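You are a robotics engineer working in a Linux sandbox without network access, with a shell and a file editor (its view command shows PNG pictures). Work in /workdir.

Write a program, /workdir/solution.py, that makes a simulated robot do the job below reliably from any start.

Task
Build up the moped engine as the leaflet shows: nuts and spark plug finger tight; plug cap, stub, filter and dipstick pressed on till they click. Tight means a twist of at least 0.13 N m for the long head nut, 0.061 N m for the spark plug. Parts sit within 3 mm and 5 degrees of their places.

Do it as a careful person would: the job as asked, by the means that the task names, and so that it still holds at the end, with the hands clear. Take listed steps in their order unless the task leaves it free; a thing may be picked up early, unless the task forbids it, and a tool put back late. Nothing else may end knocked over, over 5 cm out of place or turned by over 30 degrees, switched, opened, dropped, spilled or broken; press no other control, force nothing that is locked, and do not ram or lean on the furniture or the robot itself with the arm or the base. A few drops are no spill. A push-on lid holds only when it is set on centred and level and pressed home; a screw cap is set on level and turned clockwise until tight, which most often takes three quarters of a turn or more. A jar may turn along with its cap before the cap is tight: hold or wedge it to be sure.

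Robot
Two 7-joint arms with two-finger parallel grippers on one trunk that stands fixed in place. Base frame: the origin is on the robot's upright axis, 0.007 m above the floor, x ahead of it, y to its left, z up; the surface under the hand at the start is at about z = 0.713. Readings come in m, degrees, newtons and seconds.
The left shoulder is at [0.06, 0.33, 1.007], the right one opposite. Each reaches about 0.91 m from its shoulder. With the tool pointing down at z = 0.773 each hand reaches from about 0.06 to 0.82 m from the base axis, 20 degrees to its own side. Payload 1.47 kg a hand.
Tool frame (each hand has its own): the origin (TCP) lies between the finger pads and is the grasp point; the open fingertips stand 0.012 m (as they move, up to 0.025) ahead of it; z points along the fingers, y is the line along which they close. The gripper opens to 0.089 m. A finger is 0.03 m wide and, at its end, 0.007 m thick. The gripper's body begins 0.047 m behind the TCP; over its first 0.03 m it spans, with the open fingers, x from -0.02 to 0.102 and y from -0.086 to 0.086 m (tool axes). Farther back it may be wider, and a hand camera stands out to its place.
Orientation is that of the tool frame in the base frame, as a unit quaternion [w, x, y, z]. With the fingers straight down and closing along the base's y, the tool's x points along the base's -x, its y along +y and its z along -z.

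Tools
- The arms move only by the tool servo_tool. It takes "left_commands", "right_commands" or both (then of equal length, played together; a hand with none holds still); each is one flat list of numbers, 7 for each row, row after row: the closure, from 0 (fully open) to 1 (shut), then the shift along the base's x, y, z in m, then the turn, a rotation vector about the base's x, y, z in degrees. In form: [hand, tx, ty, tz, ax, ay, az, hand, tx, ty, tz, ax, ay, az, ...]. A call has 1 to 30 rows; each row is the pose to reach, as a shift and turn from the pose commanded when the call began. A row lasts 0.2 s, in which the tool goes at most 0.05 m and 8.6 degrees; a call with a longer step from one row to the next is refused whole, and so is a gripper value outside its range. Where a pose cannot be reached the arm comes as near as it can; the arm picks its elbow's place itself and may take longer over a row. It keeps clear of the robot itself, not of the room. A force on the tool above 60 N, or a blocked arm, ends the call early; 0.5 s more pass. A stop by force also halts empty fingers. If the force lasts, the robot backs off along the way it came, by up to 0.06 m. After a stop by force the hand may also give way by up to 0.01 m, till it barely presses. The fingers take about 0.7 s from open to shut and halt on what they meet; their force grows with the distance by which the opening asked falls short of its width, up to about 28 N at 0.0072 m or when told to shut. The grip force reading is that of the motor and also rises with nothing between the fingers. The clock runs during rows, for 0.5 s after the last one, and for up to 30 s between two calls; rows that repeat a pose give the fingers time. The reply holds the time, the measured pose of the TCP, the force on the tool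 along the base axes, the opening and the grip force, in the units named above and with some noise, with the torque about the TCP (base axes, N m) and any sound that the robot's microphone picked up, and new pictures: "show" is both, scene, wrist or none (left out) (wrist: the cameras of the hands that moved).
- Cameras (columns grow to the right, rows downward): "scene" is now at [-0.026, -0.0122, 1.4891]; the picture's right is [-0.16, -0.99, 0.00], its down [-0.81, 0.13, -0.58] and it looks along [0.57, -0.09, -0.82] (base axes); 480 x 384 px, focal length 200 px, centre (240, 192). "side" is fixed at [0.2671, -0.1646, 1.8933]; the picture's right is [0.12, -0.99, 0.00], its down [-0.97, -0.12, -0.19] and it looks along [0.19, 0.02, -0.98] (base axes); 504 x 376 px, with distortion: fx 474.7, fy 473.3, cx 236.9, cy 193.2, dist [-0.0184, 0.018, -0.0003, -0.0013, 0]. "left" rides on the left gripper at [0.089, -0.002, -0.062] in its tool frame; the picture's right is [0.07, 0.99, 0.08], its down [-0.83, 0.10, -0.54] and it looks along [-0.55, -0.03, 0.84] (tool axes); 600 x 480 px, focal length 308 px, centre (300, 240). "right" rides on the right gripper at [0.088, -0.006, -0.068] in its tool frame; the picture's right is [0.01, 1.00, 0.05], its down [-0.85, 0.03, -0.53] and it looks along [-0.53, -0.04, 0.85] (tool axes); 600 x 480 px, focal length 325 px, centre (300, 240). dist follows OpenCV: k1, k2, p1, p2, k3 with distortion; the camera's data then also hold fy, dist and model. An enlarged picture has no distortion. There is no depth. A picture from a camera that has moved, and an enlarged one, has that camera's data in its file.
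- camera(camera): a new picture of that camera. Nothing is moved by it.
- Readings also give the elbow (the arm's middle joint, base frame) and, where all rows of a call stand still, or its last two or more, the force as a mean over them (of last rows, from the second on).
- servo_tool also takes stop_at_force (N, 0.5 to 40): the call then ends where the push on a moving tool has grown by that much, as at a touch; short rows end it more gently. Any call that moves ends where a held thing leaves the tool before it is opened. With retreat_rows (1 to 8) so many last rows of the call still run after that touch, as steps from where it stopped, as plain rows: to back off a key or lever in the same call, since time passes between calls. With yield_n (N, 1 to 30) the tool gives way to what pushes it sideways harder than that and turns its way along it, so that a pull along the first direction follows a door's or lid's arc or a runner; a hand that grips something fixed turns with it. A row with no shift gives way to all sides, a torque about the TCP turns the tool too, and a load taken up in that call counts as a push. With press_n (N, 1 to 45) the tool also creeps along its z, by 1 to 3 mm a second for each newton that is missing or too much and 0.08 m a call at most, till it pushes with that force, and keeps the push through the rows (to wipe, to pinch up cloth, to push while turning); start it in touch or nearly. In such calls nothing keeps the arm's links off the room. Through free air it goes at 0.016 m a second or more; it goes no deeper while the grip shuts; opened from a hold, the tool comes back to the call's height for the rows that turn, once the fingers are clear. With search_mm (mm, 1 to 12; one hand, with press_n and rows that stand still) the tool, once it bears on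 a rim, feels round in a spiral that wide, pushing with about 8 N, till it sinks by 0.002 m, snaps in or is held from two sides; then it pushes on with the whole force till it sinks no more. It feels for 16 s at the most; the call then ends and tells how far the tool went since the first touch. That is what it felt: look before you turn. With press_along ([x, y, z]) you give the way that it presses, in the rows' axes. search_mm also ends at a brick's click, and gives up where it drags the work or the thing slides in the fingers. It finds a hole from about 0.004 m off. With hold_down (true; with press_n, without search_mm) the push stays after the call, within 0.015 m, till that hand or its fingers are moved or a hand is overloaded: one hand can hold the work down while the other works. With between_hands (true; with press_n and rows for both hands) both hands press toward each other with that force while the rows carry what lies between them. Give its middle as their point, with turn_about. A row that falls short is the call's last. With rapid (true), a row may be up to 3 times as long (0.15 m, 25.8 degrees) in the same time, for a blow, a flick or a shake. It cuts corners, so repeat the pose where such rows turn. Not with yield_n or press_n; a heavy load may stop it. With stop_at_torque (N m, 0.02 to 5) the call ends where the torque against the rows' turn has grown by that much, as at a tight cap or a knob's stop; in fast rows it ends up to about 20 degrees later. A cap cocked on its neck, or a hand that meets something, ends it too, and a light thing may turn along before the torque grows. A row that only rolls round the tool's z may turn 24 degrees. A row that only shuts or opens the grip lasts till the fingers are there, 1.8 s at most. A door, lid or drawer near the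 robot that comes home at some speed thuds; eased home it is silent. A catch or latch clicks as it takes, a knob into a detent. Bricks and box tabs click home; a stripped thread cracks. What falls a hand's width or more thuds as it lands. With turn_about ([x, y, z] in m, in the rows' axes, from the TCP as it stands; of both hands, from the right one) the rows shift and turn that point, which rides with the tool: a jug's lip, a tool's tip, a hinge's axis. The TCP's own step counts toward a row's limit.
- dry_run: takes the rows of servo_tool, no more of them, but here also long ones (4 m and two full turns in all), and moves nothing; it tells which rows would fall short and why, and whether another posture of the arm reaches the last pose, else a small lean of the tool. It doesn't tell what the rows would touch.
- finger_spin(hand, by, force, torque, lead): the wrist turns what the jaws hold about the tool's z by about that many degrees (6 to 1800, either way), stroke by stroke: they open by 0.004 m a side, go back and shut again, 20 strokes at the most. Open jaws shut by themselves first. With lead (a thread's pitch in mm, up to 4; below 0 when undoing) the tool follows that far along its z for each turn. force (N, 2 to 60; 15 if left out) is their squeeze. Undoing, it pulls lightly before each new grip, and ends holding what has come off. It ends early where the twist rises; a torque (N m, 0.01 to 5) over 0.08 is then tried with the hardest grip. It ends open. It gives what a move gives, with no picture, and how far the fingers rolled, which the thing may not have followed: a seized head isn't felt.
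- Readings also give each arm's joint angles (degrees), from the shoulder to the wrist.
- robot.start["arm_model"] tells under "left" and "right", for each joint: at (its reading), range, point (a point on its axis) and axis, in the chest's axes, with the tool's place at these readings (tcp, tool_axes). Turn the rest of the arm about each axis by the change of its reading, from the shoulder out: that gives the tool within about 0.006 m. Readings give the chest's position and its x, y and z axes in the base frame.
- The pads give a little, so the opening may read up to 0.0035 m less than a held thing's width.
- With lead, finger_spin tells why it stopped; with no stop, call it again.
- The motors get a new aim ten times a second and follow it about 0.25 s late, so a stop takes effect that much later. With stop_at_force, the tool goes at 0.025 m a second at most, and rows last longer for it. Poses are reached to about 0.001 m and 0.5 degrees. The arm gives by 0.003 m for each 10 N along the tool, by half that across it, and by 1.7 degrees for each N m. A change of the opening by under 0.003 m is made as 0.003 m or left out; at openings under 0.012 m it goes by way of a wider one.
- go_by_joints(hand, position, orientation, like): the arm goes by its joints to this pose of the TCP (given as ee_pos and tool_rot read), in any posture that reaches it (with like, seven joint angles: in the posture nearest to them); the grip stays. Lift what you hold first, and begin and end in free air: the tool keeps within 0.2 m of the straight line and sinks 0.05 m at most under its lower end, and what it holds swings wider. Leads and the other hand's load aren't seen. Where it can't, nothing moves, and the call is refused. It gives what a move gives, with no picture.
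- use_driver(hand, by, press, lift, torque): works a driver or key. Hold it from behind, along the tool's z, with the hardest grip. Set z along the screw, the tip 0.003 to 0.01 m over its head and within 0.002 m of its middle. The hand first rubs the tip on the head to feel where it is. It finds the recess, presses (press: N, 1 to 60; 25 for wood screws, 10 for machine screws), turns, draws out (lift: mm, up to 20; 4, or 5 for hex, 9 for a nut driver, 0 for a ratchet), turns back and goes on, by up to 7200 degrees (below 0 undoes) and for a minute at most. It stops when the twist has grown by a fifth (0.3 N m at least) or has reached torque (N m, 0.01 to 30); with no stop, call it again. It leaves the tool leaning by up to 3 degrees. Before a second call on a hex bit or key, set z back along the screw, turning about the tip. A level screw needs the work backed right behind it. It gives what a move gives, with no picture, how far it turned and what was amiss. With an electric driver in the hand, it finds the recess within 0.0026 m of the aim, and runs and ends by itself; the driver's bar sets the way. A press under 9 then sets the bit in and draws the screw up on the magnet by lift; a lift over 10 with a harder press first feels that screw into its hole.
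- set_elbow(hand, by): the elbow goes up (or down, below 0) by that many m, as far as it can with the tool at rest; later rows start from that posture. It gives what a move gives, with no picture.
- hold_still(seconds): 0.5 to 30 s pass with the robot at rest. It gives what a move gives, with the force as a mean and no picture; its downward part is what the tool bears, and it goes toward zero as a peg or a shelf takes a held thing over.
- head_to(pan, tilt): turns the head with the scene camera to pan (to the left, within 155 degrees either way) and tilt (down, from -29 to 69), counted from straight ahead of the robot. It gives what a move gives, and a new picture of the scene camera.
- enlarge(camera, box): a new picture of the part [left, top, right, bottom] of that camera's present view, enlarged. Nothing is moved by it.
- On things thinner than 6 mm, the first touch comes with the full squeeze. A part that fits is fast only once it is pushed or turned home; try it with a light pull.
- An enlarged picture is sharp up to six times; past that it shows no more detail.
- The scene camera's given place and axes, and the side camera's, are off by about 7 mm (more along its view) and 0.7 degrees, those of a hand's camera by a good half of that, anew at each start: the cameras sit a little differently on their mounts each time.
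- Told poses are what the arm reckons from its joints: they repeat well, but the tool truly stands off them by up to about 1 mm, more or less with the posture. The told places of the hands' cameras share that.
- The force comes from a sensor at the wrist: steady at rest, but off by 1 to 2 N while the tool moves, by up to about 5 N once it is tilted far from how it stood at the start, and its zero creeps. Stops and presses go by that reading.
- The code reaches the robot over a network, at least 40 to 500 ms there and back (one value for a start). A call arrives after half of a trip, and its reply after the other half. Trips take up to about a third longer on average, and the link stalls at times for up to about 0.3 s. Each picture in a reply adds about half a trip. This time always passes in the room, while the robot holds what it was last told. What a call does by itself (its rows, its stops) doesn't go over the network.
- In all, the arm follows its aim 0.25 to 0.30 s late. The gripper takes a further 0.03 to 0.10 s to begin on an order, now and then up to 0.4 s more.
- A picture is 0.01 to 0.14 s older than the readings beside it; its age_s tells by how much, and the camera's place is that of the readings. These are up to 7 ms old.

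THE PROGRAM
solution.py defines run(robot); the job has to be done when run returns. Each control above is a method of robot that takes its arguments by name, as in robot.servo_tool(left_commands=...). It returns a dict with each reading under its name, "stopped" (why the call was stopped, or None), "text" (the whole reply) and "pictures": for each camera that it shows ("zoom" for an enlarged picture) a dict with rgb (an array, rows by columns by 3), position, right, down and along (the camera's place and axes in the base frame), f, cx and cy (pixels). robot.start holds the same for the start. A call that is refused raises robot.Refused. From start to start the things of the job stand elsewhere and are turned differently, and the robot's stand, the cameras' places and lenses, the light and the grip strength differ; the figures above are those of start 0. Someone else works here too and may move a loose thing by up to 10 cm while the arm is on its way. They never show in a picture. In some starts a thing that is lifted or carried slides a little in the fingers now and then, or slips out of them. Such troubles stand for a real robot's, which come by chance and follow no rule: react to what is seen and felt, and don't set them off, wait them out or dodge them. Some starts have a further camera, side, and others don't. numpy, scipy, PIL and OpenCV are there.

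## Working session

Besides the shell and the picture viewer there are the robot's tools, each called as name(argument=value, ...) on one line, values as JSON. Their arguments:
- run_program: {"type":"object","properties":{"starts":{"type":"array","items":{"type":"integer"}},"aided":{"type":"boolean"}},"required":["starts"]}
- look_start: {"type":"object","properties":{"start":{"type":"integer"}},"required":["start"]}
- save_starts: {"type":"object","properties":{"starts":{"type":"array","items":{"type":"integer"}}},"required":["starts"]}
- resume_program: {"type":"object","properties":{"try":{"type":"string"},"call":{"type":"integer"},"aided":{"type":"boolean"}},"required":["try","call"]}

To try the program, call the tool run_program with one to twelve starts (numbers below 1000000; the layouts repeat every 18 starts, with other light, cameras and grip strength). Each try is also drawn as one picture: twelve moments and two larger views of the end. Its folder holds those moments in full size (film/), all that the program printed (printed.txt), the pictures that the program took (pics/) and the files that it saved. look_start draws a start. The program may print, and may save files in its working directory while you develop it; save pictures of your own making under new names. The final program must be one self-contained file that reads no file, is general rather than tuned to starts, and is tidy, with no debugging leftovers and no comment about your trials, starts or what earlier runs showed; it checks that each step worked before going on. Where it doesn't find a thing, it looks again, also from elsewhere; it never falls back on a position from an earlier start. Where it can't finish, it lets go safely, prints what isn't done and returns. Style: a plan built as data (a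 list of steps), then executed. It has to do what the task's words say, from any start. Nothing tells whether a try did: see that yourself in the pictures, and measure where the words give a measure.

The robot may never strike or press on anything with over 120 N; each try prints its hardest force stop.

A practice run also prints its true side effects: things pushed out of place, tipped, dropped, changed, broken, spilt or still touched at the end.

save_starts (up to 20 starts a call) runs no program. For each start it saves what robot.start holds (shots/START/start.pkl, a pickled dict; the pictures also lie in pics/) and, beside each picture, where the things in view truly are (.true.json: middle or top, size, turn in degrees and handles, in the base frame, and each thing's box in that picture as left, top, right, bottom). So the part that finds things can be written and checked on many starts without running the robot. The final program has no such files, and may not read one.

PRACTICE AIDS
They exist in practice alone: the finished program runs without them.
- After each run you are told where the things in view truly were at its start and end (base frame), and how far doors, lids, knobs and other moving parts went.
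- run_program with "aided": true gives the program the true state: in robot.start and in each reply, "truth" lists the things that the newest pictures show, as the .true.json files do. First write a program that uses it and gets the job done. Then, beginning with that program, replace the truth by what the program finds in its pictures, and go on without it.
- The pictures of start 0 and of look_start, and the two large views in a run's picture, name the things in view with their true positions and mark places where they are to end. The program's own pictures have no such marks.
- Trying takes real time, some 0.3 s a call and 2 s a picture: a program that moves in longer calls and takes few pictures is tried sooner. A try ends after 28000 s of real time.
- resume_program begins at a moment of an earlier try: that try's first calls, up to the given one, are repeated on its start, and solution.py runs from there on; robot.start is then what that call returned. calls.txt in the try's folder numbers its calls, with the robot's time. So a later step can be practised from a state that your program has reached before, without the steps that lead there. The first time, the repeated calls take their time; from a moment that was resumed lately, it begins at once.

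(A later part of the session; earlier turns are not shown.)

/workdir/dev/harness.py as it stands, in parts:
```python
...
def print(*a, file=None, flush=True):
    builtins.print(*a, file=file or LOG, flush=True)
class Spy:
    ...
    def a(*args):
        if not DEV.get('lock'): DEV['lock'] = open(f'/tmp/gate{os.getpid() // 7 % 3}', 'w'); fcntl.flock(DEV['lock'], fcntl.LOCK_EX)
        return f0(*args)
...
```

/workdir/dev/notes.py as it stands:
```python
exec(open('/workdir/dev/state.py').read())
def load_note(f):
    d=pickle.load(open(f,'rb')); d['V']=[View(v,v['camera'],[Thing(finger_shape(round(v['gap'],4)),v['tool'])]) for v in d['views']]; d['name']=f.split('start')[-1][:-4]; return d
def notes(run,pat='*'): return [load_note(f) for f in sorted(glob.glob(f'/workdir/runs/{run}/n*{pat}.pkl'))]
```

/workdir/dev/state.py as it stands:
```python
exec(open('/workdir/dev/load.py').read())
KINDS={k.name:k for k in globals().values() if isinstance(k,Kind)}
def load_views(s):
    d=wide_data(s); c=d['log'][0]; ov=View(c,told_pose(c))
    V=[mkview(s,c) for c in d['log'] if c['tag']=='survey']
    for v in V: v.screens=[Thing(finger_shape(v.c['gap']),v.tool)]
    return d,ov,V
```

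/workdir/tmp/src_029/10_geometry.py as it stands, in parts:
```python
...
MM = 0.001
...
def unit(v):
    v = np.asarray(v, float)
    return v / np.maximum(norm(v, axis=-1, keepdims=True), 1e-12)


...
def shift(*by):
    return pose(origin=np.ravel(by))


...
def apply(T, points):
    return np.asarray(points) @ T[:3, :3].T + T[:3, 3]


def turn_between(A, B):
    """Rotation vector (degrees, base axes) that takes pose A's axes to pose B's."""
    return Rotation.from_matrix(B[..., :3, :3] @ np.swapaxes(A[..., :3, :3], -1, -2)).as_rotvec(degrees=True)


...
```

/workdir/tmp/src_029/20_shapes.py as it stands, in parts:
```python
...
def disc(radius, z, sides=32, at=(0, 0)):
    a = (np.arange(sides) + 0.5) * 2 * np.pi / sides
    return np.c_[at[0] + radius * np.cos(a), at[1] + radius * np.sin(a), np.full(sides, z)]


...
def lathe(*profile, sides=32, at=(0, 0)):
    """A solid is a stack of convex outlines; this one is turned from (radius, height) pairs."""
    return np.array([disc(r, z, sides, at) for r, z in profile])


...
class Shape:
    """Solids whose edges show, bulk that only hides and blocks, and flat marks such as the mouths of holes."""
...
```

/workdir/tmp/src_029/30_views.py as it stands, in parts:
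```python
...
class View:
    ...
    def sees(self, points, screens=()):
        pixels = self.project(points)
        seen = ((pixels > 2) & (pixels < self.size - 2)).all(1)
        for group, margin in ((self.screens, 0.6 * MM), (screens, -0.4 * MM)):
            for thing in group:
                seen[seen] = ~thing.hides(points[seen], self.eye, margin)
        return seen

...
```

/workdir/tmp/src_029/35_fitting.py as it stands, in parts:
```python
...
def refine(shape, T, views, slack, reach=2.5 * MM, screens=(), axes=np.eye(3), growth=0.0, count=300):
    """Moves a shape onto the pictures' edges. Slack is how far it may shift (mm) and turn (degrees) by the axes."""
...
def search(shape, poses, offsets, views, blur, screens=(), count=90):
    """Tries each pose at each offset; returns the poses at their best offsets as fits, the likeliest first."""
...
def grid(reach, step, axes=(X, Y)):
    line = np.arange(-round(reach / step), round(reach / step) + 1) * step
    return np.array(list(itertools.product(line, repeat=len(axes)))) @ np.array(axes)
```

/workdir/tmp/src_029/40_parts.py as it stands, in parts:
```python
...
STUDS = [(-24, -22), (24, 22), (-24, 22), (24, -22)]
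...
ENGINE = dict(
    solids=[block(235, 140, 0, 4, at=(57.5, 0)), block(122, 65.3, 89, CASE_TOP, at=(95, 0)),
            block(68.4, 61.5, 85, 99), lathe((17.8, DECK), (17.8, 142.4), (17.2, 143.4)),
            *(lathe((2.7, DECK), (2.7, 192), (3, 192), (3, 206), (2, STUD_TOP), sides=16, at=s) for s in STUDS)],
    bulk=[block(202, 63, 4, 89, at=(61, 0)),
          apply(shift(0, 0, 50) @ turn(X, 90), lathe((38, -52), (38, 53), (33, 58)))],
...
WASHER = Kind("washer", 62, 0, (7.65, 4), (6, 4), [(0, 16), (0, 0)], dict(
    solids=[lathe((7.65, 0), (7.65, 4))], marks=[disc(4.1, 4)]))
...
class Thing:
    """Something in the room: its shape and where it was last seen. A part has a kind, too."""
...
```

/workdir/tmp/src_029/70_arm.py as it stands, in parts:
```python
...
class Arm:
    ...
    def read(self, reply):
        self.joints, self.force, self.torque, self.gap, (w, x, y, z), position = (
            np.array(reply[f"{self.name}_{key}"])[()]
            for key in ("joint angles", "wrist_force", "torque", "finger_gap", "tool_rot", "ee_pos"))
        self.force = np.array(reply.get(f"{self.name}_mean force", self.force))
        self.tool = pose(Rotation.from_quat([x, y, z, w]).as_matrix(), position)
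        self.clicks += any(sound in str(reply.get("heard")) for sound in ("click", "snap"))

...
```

```bash
cd /workdir && export OMP_NUM_THREADS=1 OPENBLAS_NUM_THREADS=1; cat > tmp/q3.py <<'EOF'
exec(open('/workdir/dev/notes.py').read())
M={'old':WASHER.drawing,
 'cham':dict(solids=[lathe((6.9,0),(7.65,.8),(7.65,3.2),(6.9,4))],marks=[disc(4.2,4)]),
 'mid':dict(solids=[lathe((7.65,.8),(7.65,3.2))],bulk=[lathe((6.7,0),(6.7,4))],marks=[disc(4.2,4)]),
 'mid2':dict(solids=[lathe((7.6,.7),(7.6,3.3))],bulk=[lathe((6.7,0),(6.7,4))],marks=[disc(4.1,4)])}
R={}
for f in sorted(glob.glob('/workdir/runs/02[569]*/n0[12]*.pkl')):
    if not any(t in f for t in('grip','hover','locate')): continue
    d=load_note(f)
    if d['kind']!='washer' or d['fit'][1]<.5: continue
    for k,m in M.items():
        sh=Shape(**m,size=d['size']); fit=refine(sh,d['fit'][0],d['V'],(1,1,1,2,2,0),.7*MM); R.setdefault((d['tag'],k),[]).append((fit.score,(turn_between(d['pose'],fit.pose)@d['frame'][:3,:3])[1]))
for k in sorted(R): a=np.array(R[k]); print(k,len(a),np.percentile(a[:,0],[5,25,50]).round(2),np.percentile(a[:,1],[10,50,90]).round(1))
EOF
python tmp/q3.py
```

```text
('grip', 'cham') 97 [0.35 0.47 0.54] [-4.  -2.5 -1.1]
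('grip', 'mid') 97 [0.44 0.57 0.61] [-2.7 -1.4  0.3]
('grip', 'mid2') 97 [0.52 0.72 0.77] [-3.2 -2.1 -0.3]
('grip', 'old') 97 [0.57 0.71 0.75] [-0.1  0.7  2.8]
('hover', 'cham') 45 [0.48 0.59 0.62] [-1.3  0.1  2.1]
('hover', 'mid') 45 [0.57 0.73 0.77] [-0.8  0.3  2.7]
('hover', 'mid2') 45 [0.55 0.73 0.78] [-1.4  0.3  2.6]
('hover', 'old') 45 [0.54 0.67 0.73] [-1.7 -0.2  2.1]
('locate', 'cham') 48 [0.59 0.63 0.67] [-0.3  0.3  2. ]
('locate', 'mid') 48 [0.78 0.82 0.85] [-1.1  2.1  3.7]
('locate', 'mid2') 48 [0.74 0.8  0.84] [-0.7  1.3  3. ]
('locate', 'old') 48 [0.73 0.83 0.89] [-0.2  0.2  1.7]
```

```bash
cd /workdir && export OMP_NUM_THREADS=1 OPENBLAS_NUM_THREADS=1; cat > tmp/q3.py <<'EOF'
exec(open('/workdir/dev/notes.py').read())
R={};E=[]
for f in sorted(glob.glob('/workdir/runs/02[569]*/n*after.pkl')):
    d=load_note(f); R.setdefault(d['kind'],[]).append(d['fit'][1])
    if d['kind']=='washer' and len(d['mounted'])==4:
        sz=d['size']; sh=Shape(**WASHER.drawing,size=sz); view=d['V'][0]
        S=[Thing(Shape(**ENGINE,size=sz),d['engine'])]+[Thing(Shape(**KINDS[n].drawing,size=sz),T) for n,T in d['mounted']]
        for st in STUDS[1:]:
            seat=d['engine']@shift(np.r_[st,191]*sz)
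            if not view.sees(apply(seat,disc(7,4.5)*sz),S).mean()>.7: continue
            heights=np.arange(-4,16.5,.5)[:,None,None]*sz*Z; off=heights+grid(1.2*MM,.4*MM,[unit(np.cross(seat[:3,3]-view.eye,Z))])
            fit=search(sh,[seat],off.reshape(-1,3),[view],.6*MM,S,200)[0]; fit=refine(sh,fit.pose,[view],(.1,.1,2,.5,.5,3),1.5*MM,S); E.append(fit.score)
for k in R: print(k,len(R[k]),np.sort(R[k])[:8].round(2),np.median(R[k]).round(2))
print('empty',np.sort(E).round(2))
EOF
python tmp/q3.py; cat tmp/ed.py
```

```text
base gasket 20 [0.37 0.47 0.49 0.5  0.51 0.53 0.57 0.57] 0.62
cylinder barrel 13 [0.73 0.73 0.77 0.79 0.79 0.82 0.82 0.83] 0.82
copper head gasket 12 [0.84 0.86 0.87 0.88 0.89 0.89 0.9  0.91] 0.9
cylinder head 12 [0.49 0.54 0.56 0.65 0.66 0.68 0.7  0.72] 0.69
washer 48 [0.32 0.41 0.46 0.57 0.58 0.63 0.63 0.65] 0.72
head nut 74 [0.23 0.27 0.31 0.32 0.35 0.37 0.47 0.49] 0.62
spark plug 16 [0.45 0.45 0.45 0.49 0.5  0.55 0.56 0.56] 0.56
plug cap 26 [0.85 0.86 0.86 0.86 0.86 0.86 0.87 0.87] 0.89
intake stub 21 [0.69 0.7  0.7  0.71 0.72 0.73 0.73 0.75] 0.78
dipstick 13 [0.52 0.53 0.69 0.7  0.75 0.76 0.76 0.76] 0.76
air filter 8 [0.66 0.7  0.78 0.8  0.81 0.81 0.81 0.83] 0.8
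empty [0.2  0.2  0.23 0.23 0.23 0.24 0.27 0.27 0.32 0.32 0.33 0.34 0.35 0.36 0.38 0.38 0.39 0.39 0.39 0.4  0.4 ]
import re
def sub(f,a,b,n=1):
    p='/workdir/src/'+f; s=open(p).read(); assert s.count(a)>=1,(f,a); assert n==0 or s.count(a)==n,(f,a,s.count(a)); open(p,'w').write(s.replace(a,b))
```

```bash
cd /workdir && wc -l src/*.py && cat src/10_geometry.py src/20_shapes.py src/30_views.py
```

```text
   67 src/10_geometry.py
  117 src/20_shapes.py
  169 src/30_views.py
   96 src/35_fitting.py
  104 src/40_parts.py
  246 src/50_bench.py
  137 src/60_body.py
  264 src/70_arm.py
   39 src/80_plan.py
  508 src/90_job.py
 1747 total
import itertools
from collections import namedtuple
from contextlib import suppress
from functools import cached_property, lru_cache

import cv2
import numpy as np
from numpy.linalg import inv, norm
from scipy import ndimage
from scipy.optimize import least_squares
from scipy.sparse.csgraph import dijkstra
from scipy.spatial.transform import Rotation

MM = 0.001
X, Y, Z = np.eye(3)


class Trouble(Exception):
    """An action did not work out; the step that it belongs to may be tried again."""


# ---------------------------------------------------------------- poses (4 x 4 matrices)

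def unit(v):
    v = np.asarray(v, float)
    return v / np.maximum(norm(v, axis=-1, keepdims=True), 1e-12)


def pose(axes=np.eye(3), origin=(0, 0, 0)):
    T = np.eye(4)
    T[:3, :3], T[:3, 3] = axes, origin
    return T


def shift(*by):
    return pose(origin=np.ravel(by))


def turn(axis, degrees):
    return pose(Rotation.from_rotvec(unit(axis) * degrees, degrees=True).as_matrix())


def about(point, T):
    """The motion T, taken about a point instead of the origin."""
    return shift(point) @ T @ shift(-np.asarray(point))


def apply(T, points):
    return np.asarray(points) @ T[:3, :3].T + T[:3, 3]


def turn_between(A, B):
    """Rotation vector (degrees, base axes) that takes pose A's axes to pose B's."""
    return Rotation.from_matrix(B[..., :3, :3] @ np.swapaxes(A[..., :3, :3], -1, -2)).as_rotvec(degrees=True)


def angle(a, b):
    return np.degrees(np.arccos(np.clip(np.sum(unit(a) * unit(b), axis=-1), -1, 1)))


def heading(v):
    return np.degrees(np.arctan2(v[1], v[0]))


DOWN = turn(Y, 180)


# ---------------------------------------------------------------- shapes

def disc(radius, z, sides=32, at=(0, 0)):
    a = (np.arange(sides) + 0.5) * 2 * np.pi / sides
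    return np.c_[at[0] + radius * np.cos(a), at[1] + radius * np.sin(a), np.full(sides, z)]


def slab(length, width, z, corner=0, at=(0, 0)):
    """Outline of a rectangle with rounded corners."""
    ring = disc(1, z, 20 if corner else 4)
    ring[:, :2] = at + corner * ring[:, :2] + np.sign(ring[:, :2]) * (length / 2 - corner, width / 2 - corner)
    return ring


def lathe(*profile, sides=32, at=(0, 0)):
    """A solid is a stack of convex outlines; this one is turned from (radius, height) pairs."""
    return np.array([disc(r, z, sides, at) for r, z in profile])


def block(length, width, low, high, corner=0, at=(0, 0)):
    return np.array([slab(length, width, z, corner, at) for z in (low, high)])


def beyond_corner(a, b):
    return np.hypot(np.maximum(a, 0), np.maximum(b, 0)) + np.minimum(np.maximum(a, b), 0)


class Shape:
    """Solids whose edges show, bulk that only hides and blocks, and flat marks such as the mouths of holes."""

    def __init__(self, solids=(), bulk=(), marks=(), size=1.0):
        solids, bulk, marks = ([size * s for s in group] for group in (solids, bulk, marks))
        edges = [e for s in solids for e in self.solid_edges(s)] + [self.mark_edges(m) for m in marks]
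        edges = np.concatenate([np.stack(e, -2).reshape(-1, 4, 3) for e in edges] + [np.zeros((0, 4, 3))])
        self.tail, self.head, self.one_side, self.other_side = edges.transpose(1, 0, 2)
        bend = angle(self.one_side, self.other_side)
        self.is_mark = np.arange(len(edges)) >= len(edges) - sum(map(len, marks))
        self.is_crease = (bend > 38) | self.is_mark
        self.pieces = [s[i:i + 2] for s in solids + bulk for i in range(len(s) - 1)
                       if norm(s[i].mean(0) - s[i + 1].mean(0)) > 1e-5]
        self.corners = np.concatenate([p.reshape(-1, 3) for p in self.pieces])
        self.middle = (self.corners.min(0) + self.corners.max(0)) / 2
        self.radius = norm(self.corners - self.middle, axis=1).max()

    @staticmethod
    def faces(solid):
        """Outward normals of the bottom, of each band of sides, and of the top."""
        ahead = np.roll(solid, -1, 1) - solid
        up = np.broadcast_to(unit(np.cross(solid[0], ahead[0]).sum(0)), solid[:1].shape)
        return np.concatenate([-up, unit(np.cross(ahead[:-1], np.diff(solid, axis=0))), up])

    def solid_edges(self, solid):
        faces = self.faces(solid)
        return [(solid, np.roll(solid, -1, 1), faces[:-1], faces[1:]),
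                (solid[:-1], solid[1:], np.roll(faces[1:-1], 1, 1), faces[1:-1])]

    def mark_edges(self, ring):
        up = self.faces(ring[None])[-1]
        return ring, np.roll(ring, -1, 0), up, up

    @cached_property
    def planes(self):
        normals, offsets = [], []
        for piece in self.pieces:
            bottom, sides, top = self.faces(piece)
            normals.append(np.r_[bottom[:1], sides, top[:1]])
            offsets.append(np.sum(normals[-1] * np.r_[piece[0, :1], piece[0], piece[1, :1]], 1))
        return np.concatenate(normals), np.concatenate(offsets), np.cumsum([0] + [len(n) for n in normals[:-1]])

    @cached_property
    def boxes(self):
        """Each piece wrapped in a box with rounded corners: its centre, axes, half sizes and corner radius."""
        boxes = []
        for piece in self.pieces:
            across, up = unit(piece[0, 0] - piece[0, -1]), unit(piece[1].mean(0) - piece[0].mean(0))
            centre, axes = piece.mean((0, 1)), np.c_[np.cross(across, up), across, up]
            extent = abs((piece.reshape(-1, 3) - centre) @ axes)
            corner = (extent.max(0)[:2].sum() - extent[:, :2].sum(1).max()) / (2 - np.sqrt(2))
            boxes.append((centre, axes, extent.max(0), corner))
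        return boxes

    def distance(self, points):
        least = np.full(len(points), np.inf)
        for centre, axes, half, corner in self.boxes:
            x, y, z = (abs((points - centre) @ axes) - half).T
            least = np.minimum(least, beyond_corner(beyond_corner(x + corner, y + corner) - corner, z))
        return least

    def hides(self, points, eye, margin=-0.12 * MM):
        """Which of the points lie in or behind the shape, grown by the margin, as seen from the eye."""
        hidden = norm(np.cross(self.middle - eye, unit(points - eye)), axis=1) < self.radius + margin
        if not hidden.any():
            return hidden
        normals, offsets, firsts = self.planes
        outside = points[hidden] @ normals.T - offsets - margin
        rate = (eye - points[hidden]) @ normals.T
        crossing = -outside / np.where(abs(rate) < 1e-12, 1e-12, rate)
        enters = np.maximum.reduceat(np.where(rate < 0, crossing, 0), firsts, axis=1)
        leaves = np.minimum.reduceat(np.where(rate >= 0, crossing, 1), firsts, axis=1)
        hidden[hidden] = (np.maximum(enters, 0) < leaves).any(1)
        return hidden

    def contour(self, eye, count):
        """Evenly spread points on the edges that show from the eye: the points and their edges' directions."""
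        sight = eye - self.tail
        one, other = np.sum(self.one_side * sight, 1) > 0, np.sum(self.other_side * sight, 1) > 0
        span = self.head - self.tail
        length = norm(np.cross(span, unit(sight)), axis=1) * ((one != other) | (one & self.is_crease))
        length *= 1 + self.is_mark
        ends = np.cumsum(length + 1e-15)
        along = (np.arange(count) + 0.5) / count * ends[-1]
        edge = np.searchsorted(ends, along)
        points = self.head[edge] - span[edge] * ((ends[edge] - along) / (length[edge] + 1e-15))[:, None]
        seen = ~self.hides(points, eye)
        return points[seen], unit(span[edge[seen]])


# ---------------------------------------------------------------- pictures

def told_pose(picture):
    axes = np.array([picture["right"], picture["down"], picture["along"]]).T
    return pose(Rotation.from_matrix(axes).as_matrix(), picture["position"])


def sample(image, pixels):
    """Image values at (column, row) positions, whatever the layout of these."""
    flat = np.nan_to_num(pixels.reshape(-1, 2) - 0.5).clip(-9, 9999).astype(np.float32)
    padded = np.pad(flat, ((0, 1024 - len(flat) % 1024), (0, 0))).reshape(-1, 1024, 2)
    values = cv2.remap(image, padded, None, cv2.INTER_LINEAR, borderMode=cv2.BORDER_REPLICATE)
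    return values.reshape(-1, *image.shape[2:])[:len(flat)].reshape(pixels.shape[:-1] + image.shape[2:])


def tones_of(colours):
    """Lightness and two colour differences, scaled so that an edge counts alike in light and shade."""
    return np.log(colours + 40) @ np.float32([[1 / 3, 1.3, 0.5], [1 / 3, -1.3, 0.5], [1 / 3, 0, -1]])


def edge_field(tones, grain=0.008):
    """Edge direction as a doubled angle, of length 1 on a clear edge and near 0 on plain ground."""
    du, dv = (cv2.Scharr(tones, cv2.CV_32F, *order, scale=1 / 32) for order in ((1, 0), (0, 1)))
    uu, vv, uv = (cv2.transform(product, np.ones((1, 3))) for product in (du * du, dv * dv, du * dv))
    power = uu + vv + max(9 * np.median((uu + vv)[::4, ::4]), grain ** 2)
    return np.dstack([(uu - vv) / power, 2 * uv / power])


class View:
    """A picture, its camera's pose, and the things that ride in front of that camera."""

    def __init__(self, picture, camera, screens=()):
        self.rgb, self.f, self.centre = picture["rgb"], picture["f"], np.array([picture["cx"], picture["cy"]])
        self.size = np.array(self.rgb.shape[1::-1])
        self.camera, self.screens, self.ground = camera, list(screens), None

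    @property
    def eye(self):
        return self.camera[:3, 3]

    @property
    def lens(self):
        """Takes an offset from the eye to homogeneous array indices."""
        return self.camera[:3, :3] @ [[self.f, 0, 0], [0, self.f, 0], [*self.centre - 0.5, 1]]

    def project(self, points):
        local = (points - self.eye) @ self.camera[:3, :3]
        return self.centre + self.f * local[..., :2] / np.maximum(local[..., 2:], 1e-3)

    def rays(self, pixels):
        return unit(np.c_[(pixels - self.centre) / self.f, np.ones(len(pixels))]) @ self.camera[:3, :3].T

    def pixel_size(self, point):
        return max((point - self.eye) @ self.camera[:3, 2], 1e-3) / self.f

    def sees(self, points, screens=()):
        pixels = self.project(points)
        seen = ((pixels > 2) & (pixels < self.size - 2)).all(1)
        for group, margin in ((self.screens, 0.6 * MM), (screens, -0.4 * MM)):
            for thing in group:
                seen[seen] = ~thing.hides(points[seen], self.eye, margin)
        return seen

    def cover(self, things):
        """A picture that is 1 on these things and 0 elsewhere."""
        mask = np.zeros(self.rgb.shape[:2], np.uint8)
        for thing in things:
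            for piece in thing.shape.pieces:
                corners = self.project(apply(thing.pose, piece.reshape(-1, 3))).clip(-9999, 9999)
                cv2.fillConvexPoly(mask, cv2.convexHull(corners.astype(np.int32)), 1)
        return mask

    def without_print(self, width):
        """This view with dark marks of up to that angular width wiped off bright ground."""
        rgb = cv2.morphologyEx(self.rgb, cv2.MORPH_CLOSE, np.ones((int(width * self.f) | 1,) * 2))
        return View(dict(rgb=rgb, f=self.f, cx=self.centre[0], cy=self.centre[1]), self.camera, self.screens)

    def flatten(self, image, cells):
        """An image of this view, laid onto a flat grid of points."""
        rows, columns = np.array(cells.shape[:2]) - 1
        origin = cells[0, 0]
        frame = np.c_[(cells[0, -1] - origin) / columns, (cells[-1, 0] - origin) / rows, origin - self.eye]
        return cv2.warpPerspective(image, self.lens.T @ frame, (columns + 1, rows + 1),
                                   flags=cv2.INTER_LINEAR | cv2.WARP_INVERSE_MAP)

    @cached_property
    def smooth(self):
        return cv2.GaussianBlur(self.rgb.astype(np.float32), (0, 0), 0.8)

    @cached_property
    def grain(self):
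        return max(1.0, 2 * np.median(norm(np.diff(self.smooth[::4], axis=1), axis=2)))

    @cached_property
    def edges(self):
        return edge_field(tones_of(self.smooth))

    @lru_cache(12)
    def blurred_edges(self, octaves):
        return cv2.GaussianBlur(self.edges, (0, 0), 2 ** octaves)


def track_features(views):
    """Spots that several views show: for each sighting its spot, its view and its ray in the camera."""
    sift = cv2.SIFT_create(1500, contrastThreshold=0.008, enable_precise_upscale=True)
    pixels, looks = [], []
    for view in views:
        keys, look = sift.detectAndCompute(cv2.cvtColor(view.rgb, cv2.COLOR_RGB2GRAY), None)
        at = np.array([k.pt for k in keys]) + 0.5
        clear = view.sees(view.eye + view.rays(at))
        pixels.append(at[clear])
        looks.append(np.sqrt(look[clear] / look[clear].sum(1, keepdims=True)))
    links = []
    for i, j in itertools.combinations(range(len(views)), 2):
        pairs = cv2.BFMatcher().knnMatch(looks[i], looks[j], k=2)
        a, b, doubt = np.array([(m.queryIdx, m.trainIdx, m.distance / (n.distance + 1e-9)) for m, n in pairs]).T
        a, b = a.astype(int), b.astype(int)
        ray_a, ray_b, base = views[i].rays(pixels[i][a]), views[j].rays(pixels[j][b]), views[j].eye - views[i].eye
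        across = np.cross(ray_a, ray_b)
        depths = [np.sum(np.cross(base, r) * across, 1) / (np.sum(across ** 2, 1) + 1e-9) for r in (ray_b, ray_a)]
        good = (doubt < 0.82) & (abs(unit(across) @ base) < 0.03) & (np.min(depths, 0) > 0.15)
        links += [(d, (i, m), (j, n)) for d, m, n in zip(doubt[good], a[good], b[good])]
    group = {}
    for _, a, b in sorted(links):
        one, other = group.get(a, (a,)), group.get(b, (b,))
        if not {v for v, _ in one} & {v for v, _ in other}:
            group.update(dict.fromkeys(one + other, one + other))
    rows = np.array([(spot, v, *(pixels[v][k] - views[v].centre) / views[v].f, 1)
                     for spot, sightings in enumerate(sorted(set(group.values()))) for v, k in sightings])
    return rows[:, 0].astype(int), rows[:, 1].astype(int), unit(rows[:, 2:])


def calibrate(views):
    """The correction to a hand camera's pose under which its views agree, and the spots that they show."""
    spot, index, ray = track_features(views)
    cameras = np.array([v.camera for v in views])
    spread = np.array([4 * MM, 4 * MM, 15 * MM, 0.01, 0.01, 0.01])

    def correction(x):
        return pose(Rotation.from_rotvec(x[3:]).as_matrix(), x[:3])

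    def meet(x, use):
        at = (cameras @ correction(x))[index]
        sight = np.einsum("nij,nj->ni", at[:, :3, :3], ray)
        across = (np.eye(3) - sight[:, :, None] * sight[:, None]) * (use + 1e-6)[:, None, None]
        firsts = np.flatnonzero(np.diff(spot, prepend=-1))
        spots = np.linalg.solve(np.add.reduceat(across, firsts) + 1e-15 * np.eye(3),
                                np.add.reduceat(across @ at[:, :3, 3:], firsts))[..., 0]
        return (unit(spots[spot] - at[:, :3, 3]) - sight) * views[0].f, spots

    def cost(x, use, soft):
        miss = meet(x, use)[0][use]
        return np.r_[(miss / np.sqrt(1 + np.sum(miss ** 2, 1, keepdims=True) / soft ** 2)).ravel(), 0.3 * x / spread]

    x = np.zeros(6)
    for soft in (8, 3, 1.2, 0.7):
        use = np.ones(len(spot), bool)
        for _ in range(4):
            miss = norm(meet(x, use)[0], axis=1) * use
            use &= (miss < 2 * soft) | (miss < ndimage.maximum(miss, spot, spot))
            use &= np.bincount(spot, use)[spot] > 1
        x = least_squares(cost, x, x_scale=spread, args=(use, soft), max_nfev=30).x
    miss, spots = meet(x, use)
    sound = np.bincount(spot, use & (norm(miss, axis=1) < 0.7)) > 1
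    if sound.sum() < 60:
        raise Trouble("the hand camera's pictures do not agree")
    return correction(x), spots[sound]
```

```bash
cd /workdir && cat src/35_fitting.py src/40_parts.py
```

```text
# ---------------------------------------------------------------- fitting shapes to pictures

Fit = namedtuple("Fit", "pose score growth")


def outline(shape, T, view, count, screens=()):
    """Points of a shape's edges that a view shows: in the base frame, in pixels, and the edges' normals there."""
    points, directions = shape.contour(apply(inv(T), view.eye), count)
    points, directions = apply(T, points), directions @ T[:3, :3].T
    seen = view.sees(points, screens)
    points, pixels = points[seen], view.project(points[seen])
    along = unit(view.project(points + 0.1 * MM * directions[seen]) - pixels)
    return points, pixels, along[:, ::-1] * (1, -1)


def nearest_edges(view, pixels, normals, reach):
    """How far along each normal the picture has an edge (pixels), and how clear that edge is (0 to 1)."""
    step = max(0.6, reach / 12)
    offsets = np.arange(-np.ceil(reach / step) - 2, np.ceil(reach / step) + 3) * step
    across = pixels[:, None] + offsets[:, None] * normals[:, None]
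    aside = np.linspace(-3, 3, 5)[:, None, None, None] * (normals[:, None, ::-1] * (1, -1))
    profile = sample(view.smooth, across + aside).mean(0)
    slope = norm(profile[:, 2:] - profile[:, :-2], axis=2) / (2 * step)
    before, here, after = slope[:, :-2], slope[:, 1:-1], slope[:, 2:]
    clarity = here ** 2 / (here ** 2 + view.grain ** 2)
    merit = clarity * here ** 0.4 * np.exp(-1.5 * (offsets[2:-2] / reach) ** 2) * ((here >= before) & (here > after))
    best = np.arange(len(pixels)), merit.argmax(1)
    vertex = (after - before)[best] / np.maximum(2 * (2 * here - before - after)[best], 1e-9)
    return offsets[2:-2][best[1]] + step * vertex.clip(-1, 1), clarity[best] * (merit[best] > 0)


def doubled(normals):
    return np.c_[normals[:, 0] ** 2 - normals[:, 1] ** 2, 2 * normals[:, 0] * normals[:, 1]]


def agreement(view, pixels, normals):
    """For each point, how well the picture's edges run the way that the normals ask (-1 to 1)."""
    return np.sum(sample(view.edges, pixels) * doubled(normals), 1)


def likeness(shape, T, views, screens=(), count=300):
    """The share of a shape's edges that the views bear out; little counts if most of it is hidden."""
    values = np.concatenate([agreement(v, *outline(shape, T, v, count, screens)[1:]) for v in views])
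    return values.sum() / max(len(values), 50 * len(views))


def refine(shape, T, views, slack, reach=2.5 * MM, screens=(), axes=np.eye(3), growth=0.0, count=300):
    """Moves a shape onto the pictures' edges. Slack is how far it may shift (mm) and turn (degrees) by the axes."""
    spread = np.r_[np.multiply(slack[:3], MM), np.radians(slack[3:]), growth]
    moved, size = np.zeros(7), 1.0
    for window in np.r_[reach, np.geomspace(reach, 0.45 * MM, 6), 0.45 * MM]:
        centre, rows, misses = apply(T, shape.middle), [np.eye(7)], [-moved]
        for view in views:
            points, pixels, normals = outline(shape, T, view, count, screens)
            if len(points) < 3:
                continue
            span = max(window / view.pixel_size(centre), 1.8)
            miss, clarity = nearest_edges(view, pixels, normals, span)
            motions = [*axes.T[:, None], *np.cross(axes.T[:, None], points - centre), points - T[:3, 3]]
            rates = np.array([np.sum((view.project(points + 1e-5 * m) - pixels) * normals, 1) / 1e-5 for m in motions])
            noise = np.hypot(0.8, 0.25 * MM / view.pixel_size(centre))
            weight = np.sqrt(clarity / (1 + (3 * miss / span) ** 2)) / noise
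            rows.append(rates.T * spread * weight[:, None])
            misses.append(miss * weight)
        step = np.linalg.lstsq(np.concatenate(rows), np.concatenate(misses), rcond=None)[0]
        moved += step
        step = step * spread
        size *= 1 + step[6]
        change = pose(Rotation.from_rotvec(axes @ step[3:6]).as_matrix(), axes @ step[:3])
        T = about(centre, change) @ T @ pose(np.eye(3) * (1 + step[6]))
    return Fit(pose(T[:3, :3] / size, T[:3, 3]), likeness(shape, T, views, screens, max(count, 300)), size)


def search(shape, poses, offsets, views, blur, screens=(), count=90):
    """Tries each pose at each offset; returns the poses at their best offsets as fits, the likeliest first."""
    scores, counted = np.zeros((len(poses), len(offsets))), np.zeros(len(poses))
    for view in views:
        field = view.blurred_edges(np.clip(round(2 * np.log2(blur / view.pixel_size(poses[0][:3, 3]))) / 2, -1, 5))
        lens = view.lens
        moves = (offsets @ lens).T.astype(np.float32)
        for k, T in enumerate(poses):
            points, _, normals = outline(shape, T, view, count, screens)
            if len(points):
                u, v, w = (m[:, None] + p for m, p in zip(moves, ((points - view.eye) @ lens).T.astype(np.float32)))
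                found = cv2.remap(field, u / w, v / w, cv2.INTER_NEAREST).reshape(len(offsets), -1)
                scores[k] += found @ doubled(normals).ravel().astype(np.float32)
                counted[k] += len(points)
    scores /= np.maximum(counted, 0.2 * count * len(views))[:, None]
    return [Fit(shift(offsets[scores[k].argmax()]) @ poses[k], scores[k].max(), 1) for k in np.argsort(-scores.max(1))]


def grid(reach, step, axes=(X, Y)):
    line = np.arange(-round(reach / step), round(reach / step) + 1) * step
    return np.array(list(itertools.product(line, repeat=len(axes)))) @ np.array(axes)


# ---------------------------------------------------------------- the kit (mm, at its nominal size)

STUDS = [(-24, -22), (24, 22), (-24, 22), (24, -22)]
STUD_TOP, DECK, CASE_TOP = 207.5, 100, 90
INTAKE, OIL_HOLE = (86, 0), (140, 0)
PEGS = (-69, -23, 23, 69)


def holes(bore, radius, z):
    return [disc(bore, z, 48)] + [disc(radius, z, at=stud) for stud in STUDS]


ENGINE = dict(
    solids=[block(235, 140, 0, 4, at=(57.5, 0)), block(122, 65.3, 89, CASE_TOP, at=(95, 0)),
            block(68.4, 61.5, 85, 99), lathe((17.8, DECK), (17.8, 142.4), (17.2, 143.4)),
            *(lathe((2.7, DECK), (2.7, 192), (3, 192), (3, 206), (2, STUD_TOP), sides=16, at=s) for s in STUDS)],
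    bulk=[block(202, 63, 4, 89, at=(61, 0)),
          apply(shift(0, 0, 50) @ turn(X, 90), lathe((38, -52), (38, 53), (33, 58)))],
    marks=[disc(11.9, CASE_TOP, at=INTAKE), disc(4.3, CASE_TOP, at=OIL_HOLE),
           *(disc(4.9, 6, 16, (x, y)) for x in (-48, 163) for y in (-58, 58))])

# hue: None for bare metal; period: the turn (degrees) after which it looks alike, 0 if it is round;
# ring: radius and height of the round edge that gives it away when it stands; face: those of a circle of its hue;
# rests: the ways it may be found, as its tilt and the height of what it rests on.
Kind = namedtuple("Kind", "name hue period ring face rests drawing")

BASE_GASKET = Kind("base gasket", 175, 180, (20, 1.5), (24, 1.5), [(0, 16), (0, 0)], dict(
    solids=[block(68.1, 58.1, 0, 1.5, 5.3)], marks=holes(20, 4, 1.5)))
HEAD_GASKET = Kind("copper head gasket", 43, 180, (20, 1.5), (24, 1.5), [(0, 16), (0, 0)], dict(
    solids=[block(64.1, 58.1, 0, 1.5, 5.3)], marks=holes(20, 4, 1.5)))
BARREL = Kind("cylinder barrel", None, 180, (19.6, 66), (25, 66), [(0, 0)], dict(
    solids=[block(96.2, 60.1, 61, 62.9, 11.6)], bulk=[block(62, 60, 0, 66, 5.4), block(95, 59.5, 10, 61, 12)],
    marks=[*holes(19.6, 3.9, 66), slab(62.2, 60.1, 66, 5.4)]))
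HEAD = Kind("cylinder head", None, 180, (7, 22), (14, 22), [(0, 0)], dict(
    solids=[block(2.3, w, 8, 32, at=(s * x, 0)) for s in (-1, 1) for x, w in ((36.5, 55), (41.5, 51), (46.5, 45.4))],
    bulk=[block(66, 60, 0, 22, 6), block(95.4, 60, 2, 5, 10)],
    marks=[*holes(7.1, 3.9, 22), slab(66.1, 60.1, 22, 6), slab(95.6, 60.1, 5, 10)]))
WASHER = Kind("washer", 62, 0, (7.65, 4), (6, 4), [(0, 16), (0, 0)], dict(
    solids=[lathe((7.65, 0), (7.65, 4))], marks=[disc(4.1, 4)]))
NUT = Kind("head nut", None, 60, (6.8, 22), (2, 13), [(90, 0), (0, 0)], dict(
    solids=[lathe((7.5, 0), (7.5, 22.1), sides=6), lathe((6.3, 21.5), (5.75, 24.6), (3.3, 26.5))],
    marks=[disc(3.3, 0)[::-1]]))
PLUG = Kind("spark plug", None, 0, (6, 59), (2, 42), [(95, 0), (0, 0), (0, 6)], dict(
    solids=[lathe((5.6, 0), (6.5, 1), (6.5, 13), (9.5, 13), (9.5, 16)), lathe((6, 24), (6, 59), (2.7, 59), (2.7, 66))],
    bulk=[lathe((10, 16), (10, 24))]))
CAP = Kind("plug cap", 20, 0, (7, 43), (4, 22), [(90, 0), (0, 0)], dict(
    solids=[lathe((10.2, 0), (10.2, 29.8), (7.5, 34), (7.5, 41.8), (6, 44))], marks=[disc(8, 0)[::-1]]))
DIPSTICK = Kind("dipstick", 238, 0, (10, 48), (4, 40), [(90, 0), (0, 6)], dict(
    solids=[lathe((2.4, 0), (3.45, 2), (3.45, 18.6), (4.75, 21.9), (4.75, 30), (10.6, 30), (10.6, 47.2), (9, 49))]))
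STUB = Kind("intake stub", None, 0, (6.9, 29), (14, 19), [(0, 0), (0, 6)], dict(
    solids=[lathe((11.5, 0), (11.5, 9.6), (18, 9.6), (18, 19.4), (9.9, 19.4), (9.9, 25), (8.8, 29))],
    marks=[disc(6.9, 29)]))
FILTER = Kind("air filter", None, 0, (21.9, 46), (10, 46), [(0, 0)], dict(
    solids=[lathe((14, 0), (14, 15.4), (21.9, 15.4), (21.9, 46))]))

DRILLED_BLOCK = Kind("drilled block", 47, 180, None, (10, 17), [(0, 0), (90, 0)], dict(solids=[block(40, 115, 0, 17)]))
CUBE = Kind("wooden cube", 47, 90, None, (13, 36), [(0, 0)], dict(solids=[block(35.5, 35.5, 0, 35.5)]))
PEG_BOARD = Kind("peg board", 47, 180, None, (9, 16), [(0, 0)], dict(solids=[block(32, 180, 0, 16)]))
GASKET_REST = Kind("gasket rest", 47, 180, None, (12, 15), [(0, 0)], dict(solids=[block(40, 190, 0, 15)]))

# What is on the bench, and how many of each; the plainer to see, the earlier it is looked for.
KIT = [(BARREL, 1), (BASE_GASKET, 1), (HEAD_GASKET, 1), (GASKET_REST, 1), (HEAD, 1), (FILTER, 1), (WASHER, 4),
       (PEG_BOARD, 1), (DRILLED_BLOCK, 1), (CUBE, 1), (CAP, 1), (DIPSTICK, 1), (PLUG, 1), (STUB, 1), (NUT, 4)]
RACKS = {GASKET_REST.name: [BASE_GASKET, HEAD_GASKET], PEG_BOARD.name: 4 * [WASHER]}

LEAFLET = dict(solids=[apply(turn(Y, 25), block(3, 420, 0, 310))], bulk=[block(190, 420, 0, 3, at=(95, 0))])
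TABLE = dict(bulk=[block(700, 1200, -30, 0)], marks=[slab(700, 1200, 0)])
WALLS = dict(bulk=[block(3000, 1000, -1000, 2000, at=(0, 1095)), block(1000, 3000, -1000, 2000, at=(845, 0))])
STAND = dict(bulk=[block(400, 960, 0, 745, at=(-40, 0)), lathe((35, 0), (35, 1550), at=(-60, 0)),
                   *(lathe((62, 700), (62, 900), at=(60, y)) for y in (-330, 330))])


class Thing:
    """Something in the room: its shape and where it was last seen. A part has a kind, too."""

    def __init__(self, shape, at, kind=None):
        self.shape, self.pose, self.kind = shape, at, kind

    @property
    def middle(self):
        return apply(self.pose, self.shape.middle)

    @property
    def top(self):
        return apply(self.pose, self.shape.corners)[:, 2].max()

    @property
    def bottom(self):
        return apply(self.pose, self.shape.corners)[:, 2].min()

    def distance(self, points):
        return self.shape.distance(apply(inv(self.pose), points))

    def hides(self, points, eye, margin):
        back = inv(self.pose)
        return self.shape.hides(apply(back, points), apply(back, eye), margin)


def resting(shape, tilt):
    """The pose of a shape that rests, so tilted, with its middle over the origin."""
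    T = turn(Y, tilt) @ shift(-shape.middle)
    return shift(-Z * apply(T, shape.corners)[:, 2].min()) @ T
```

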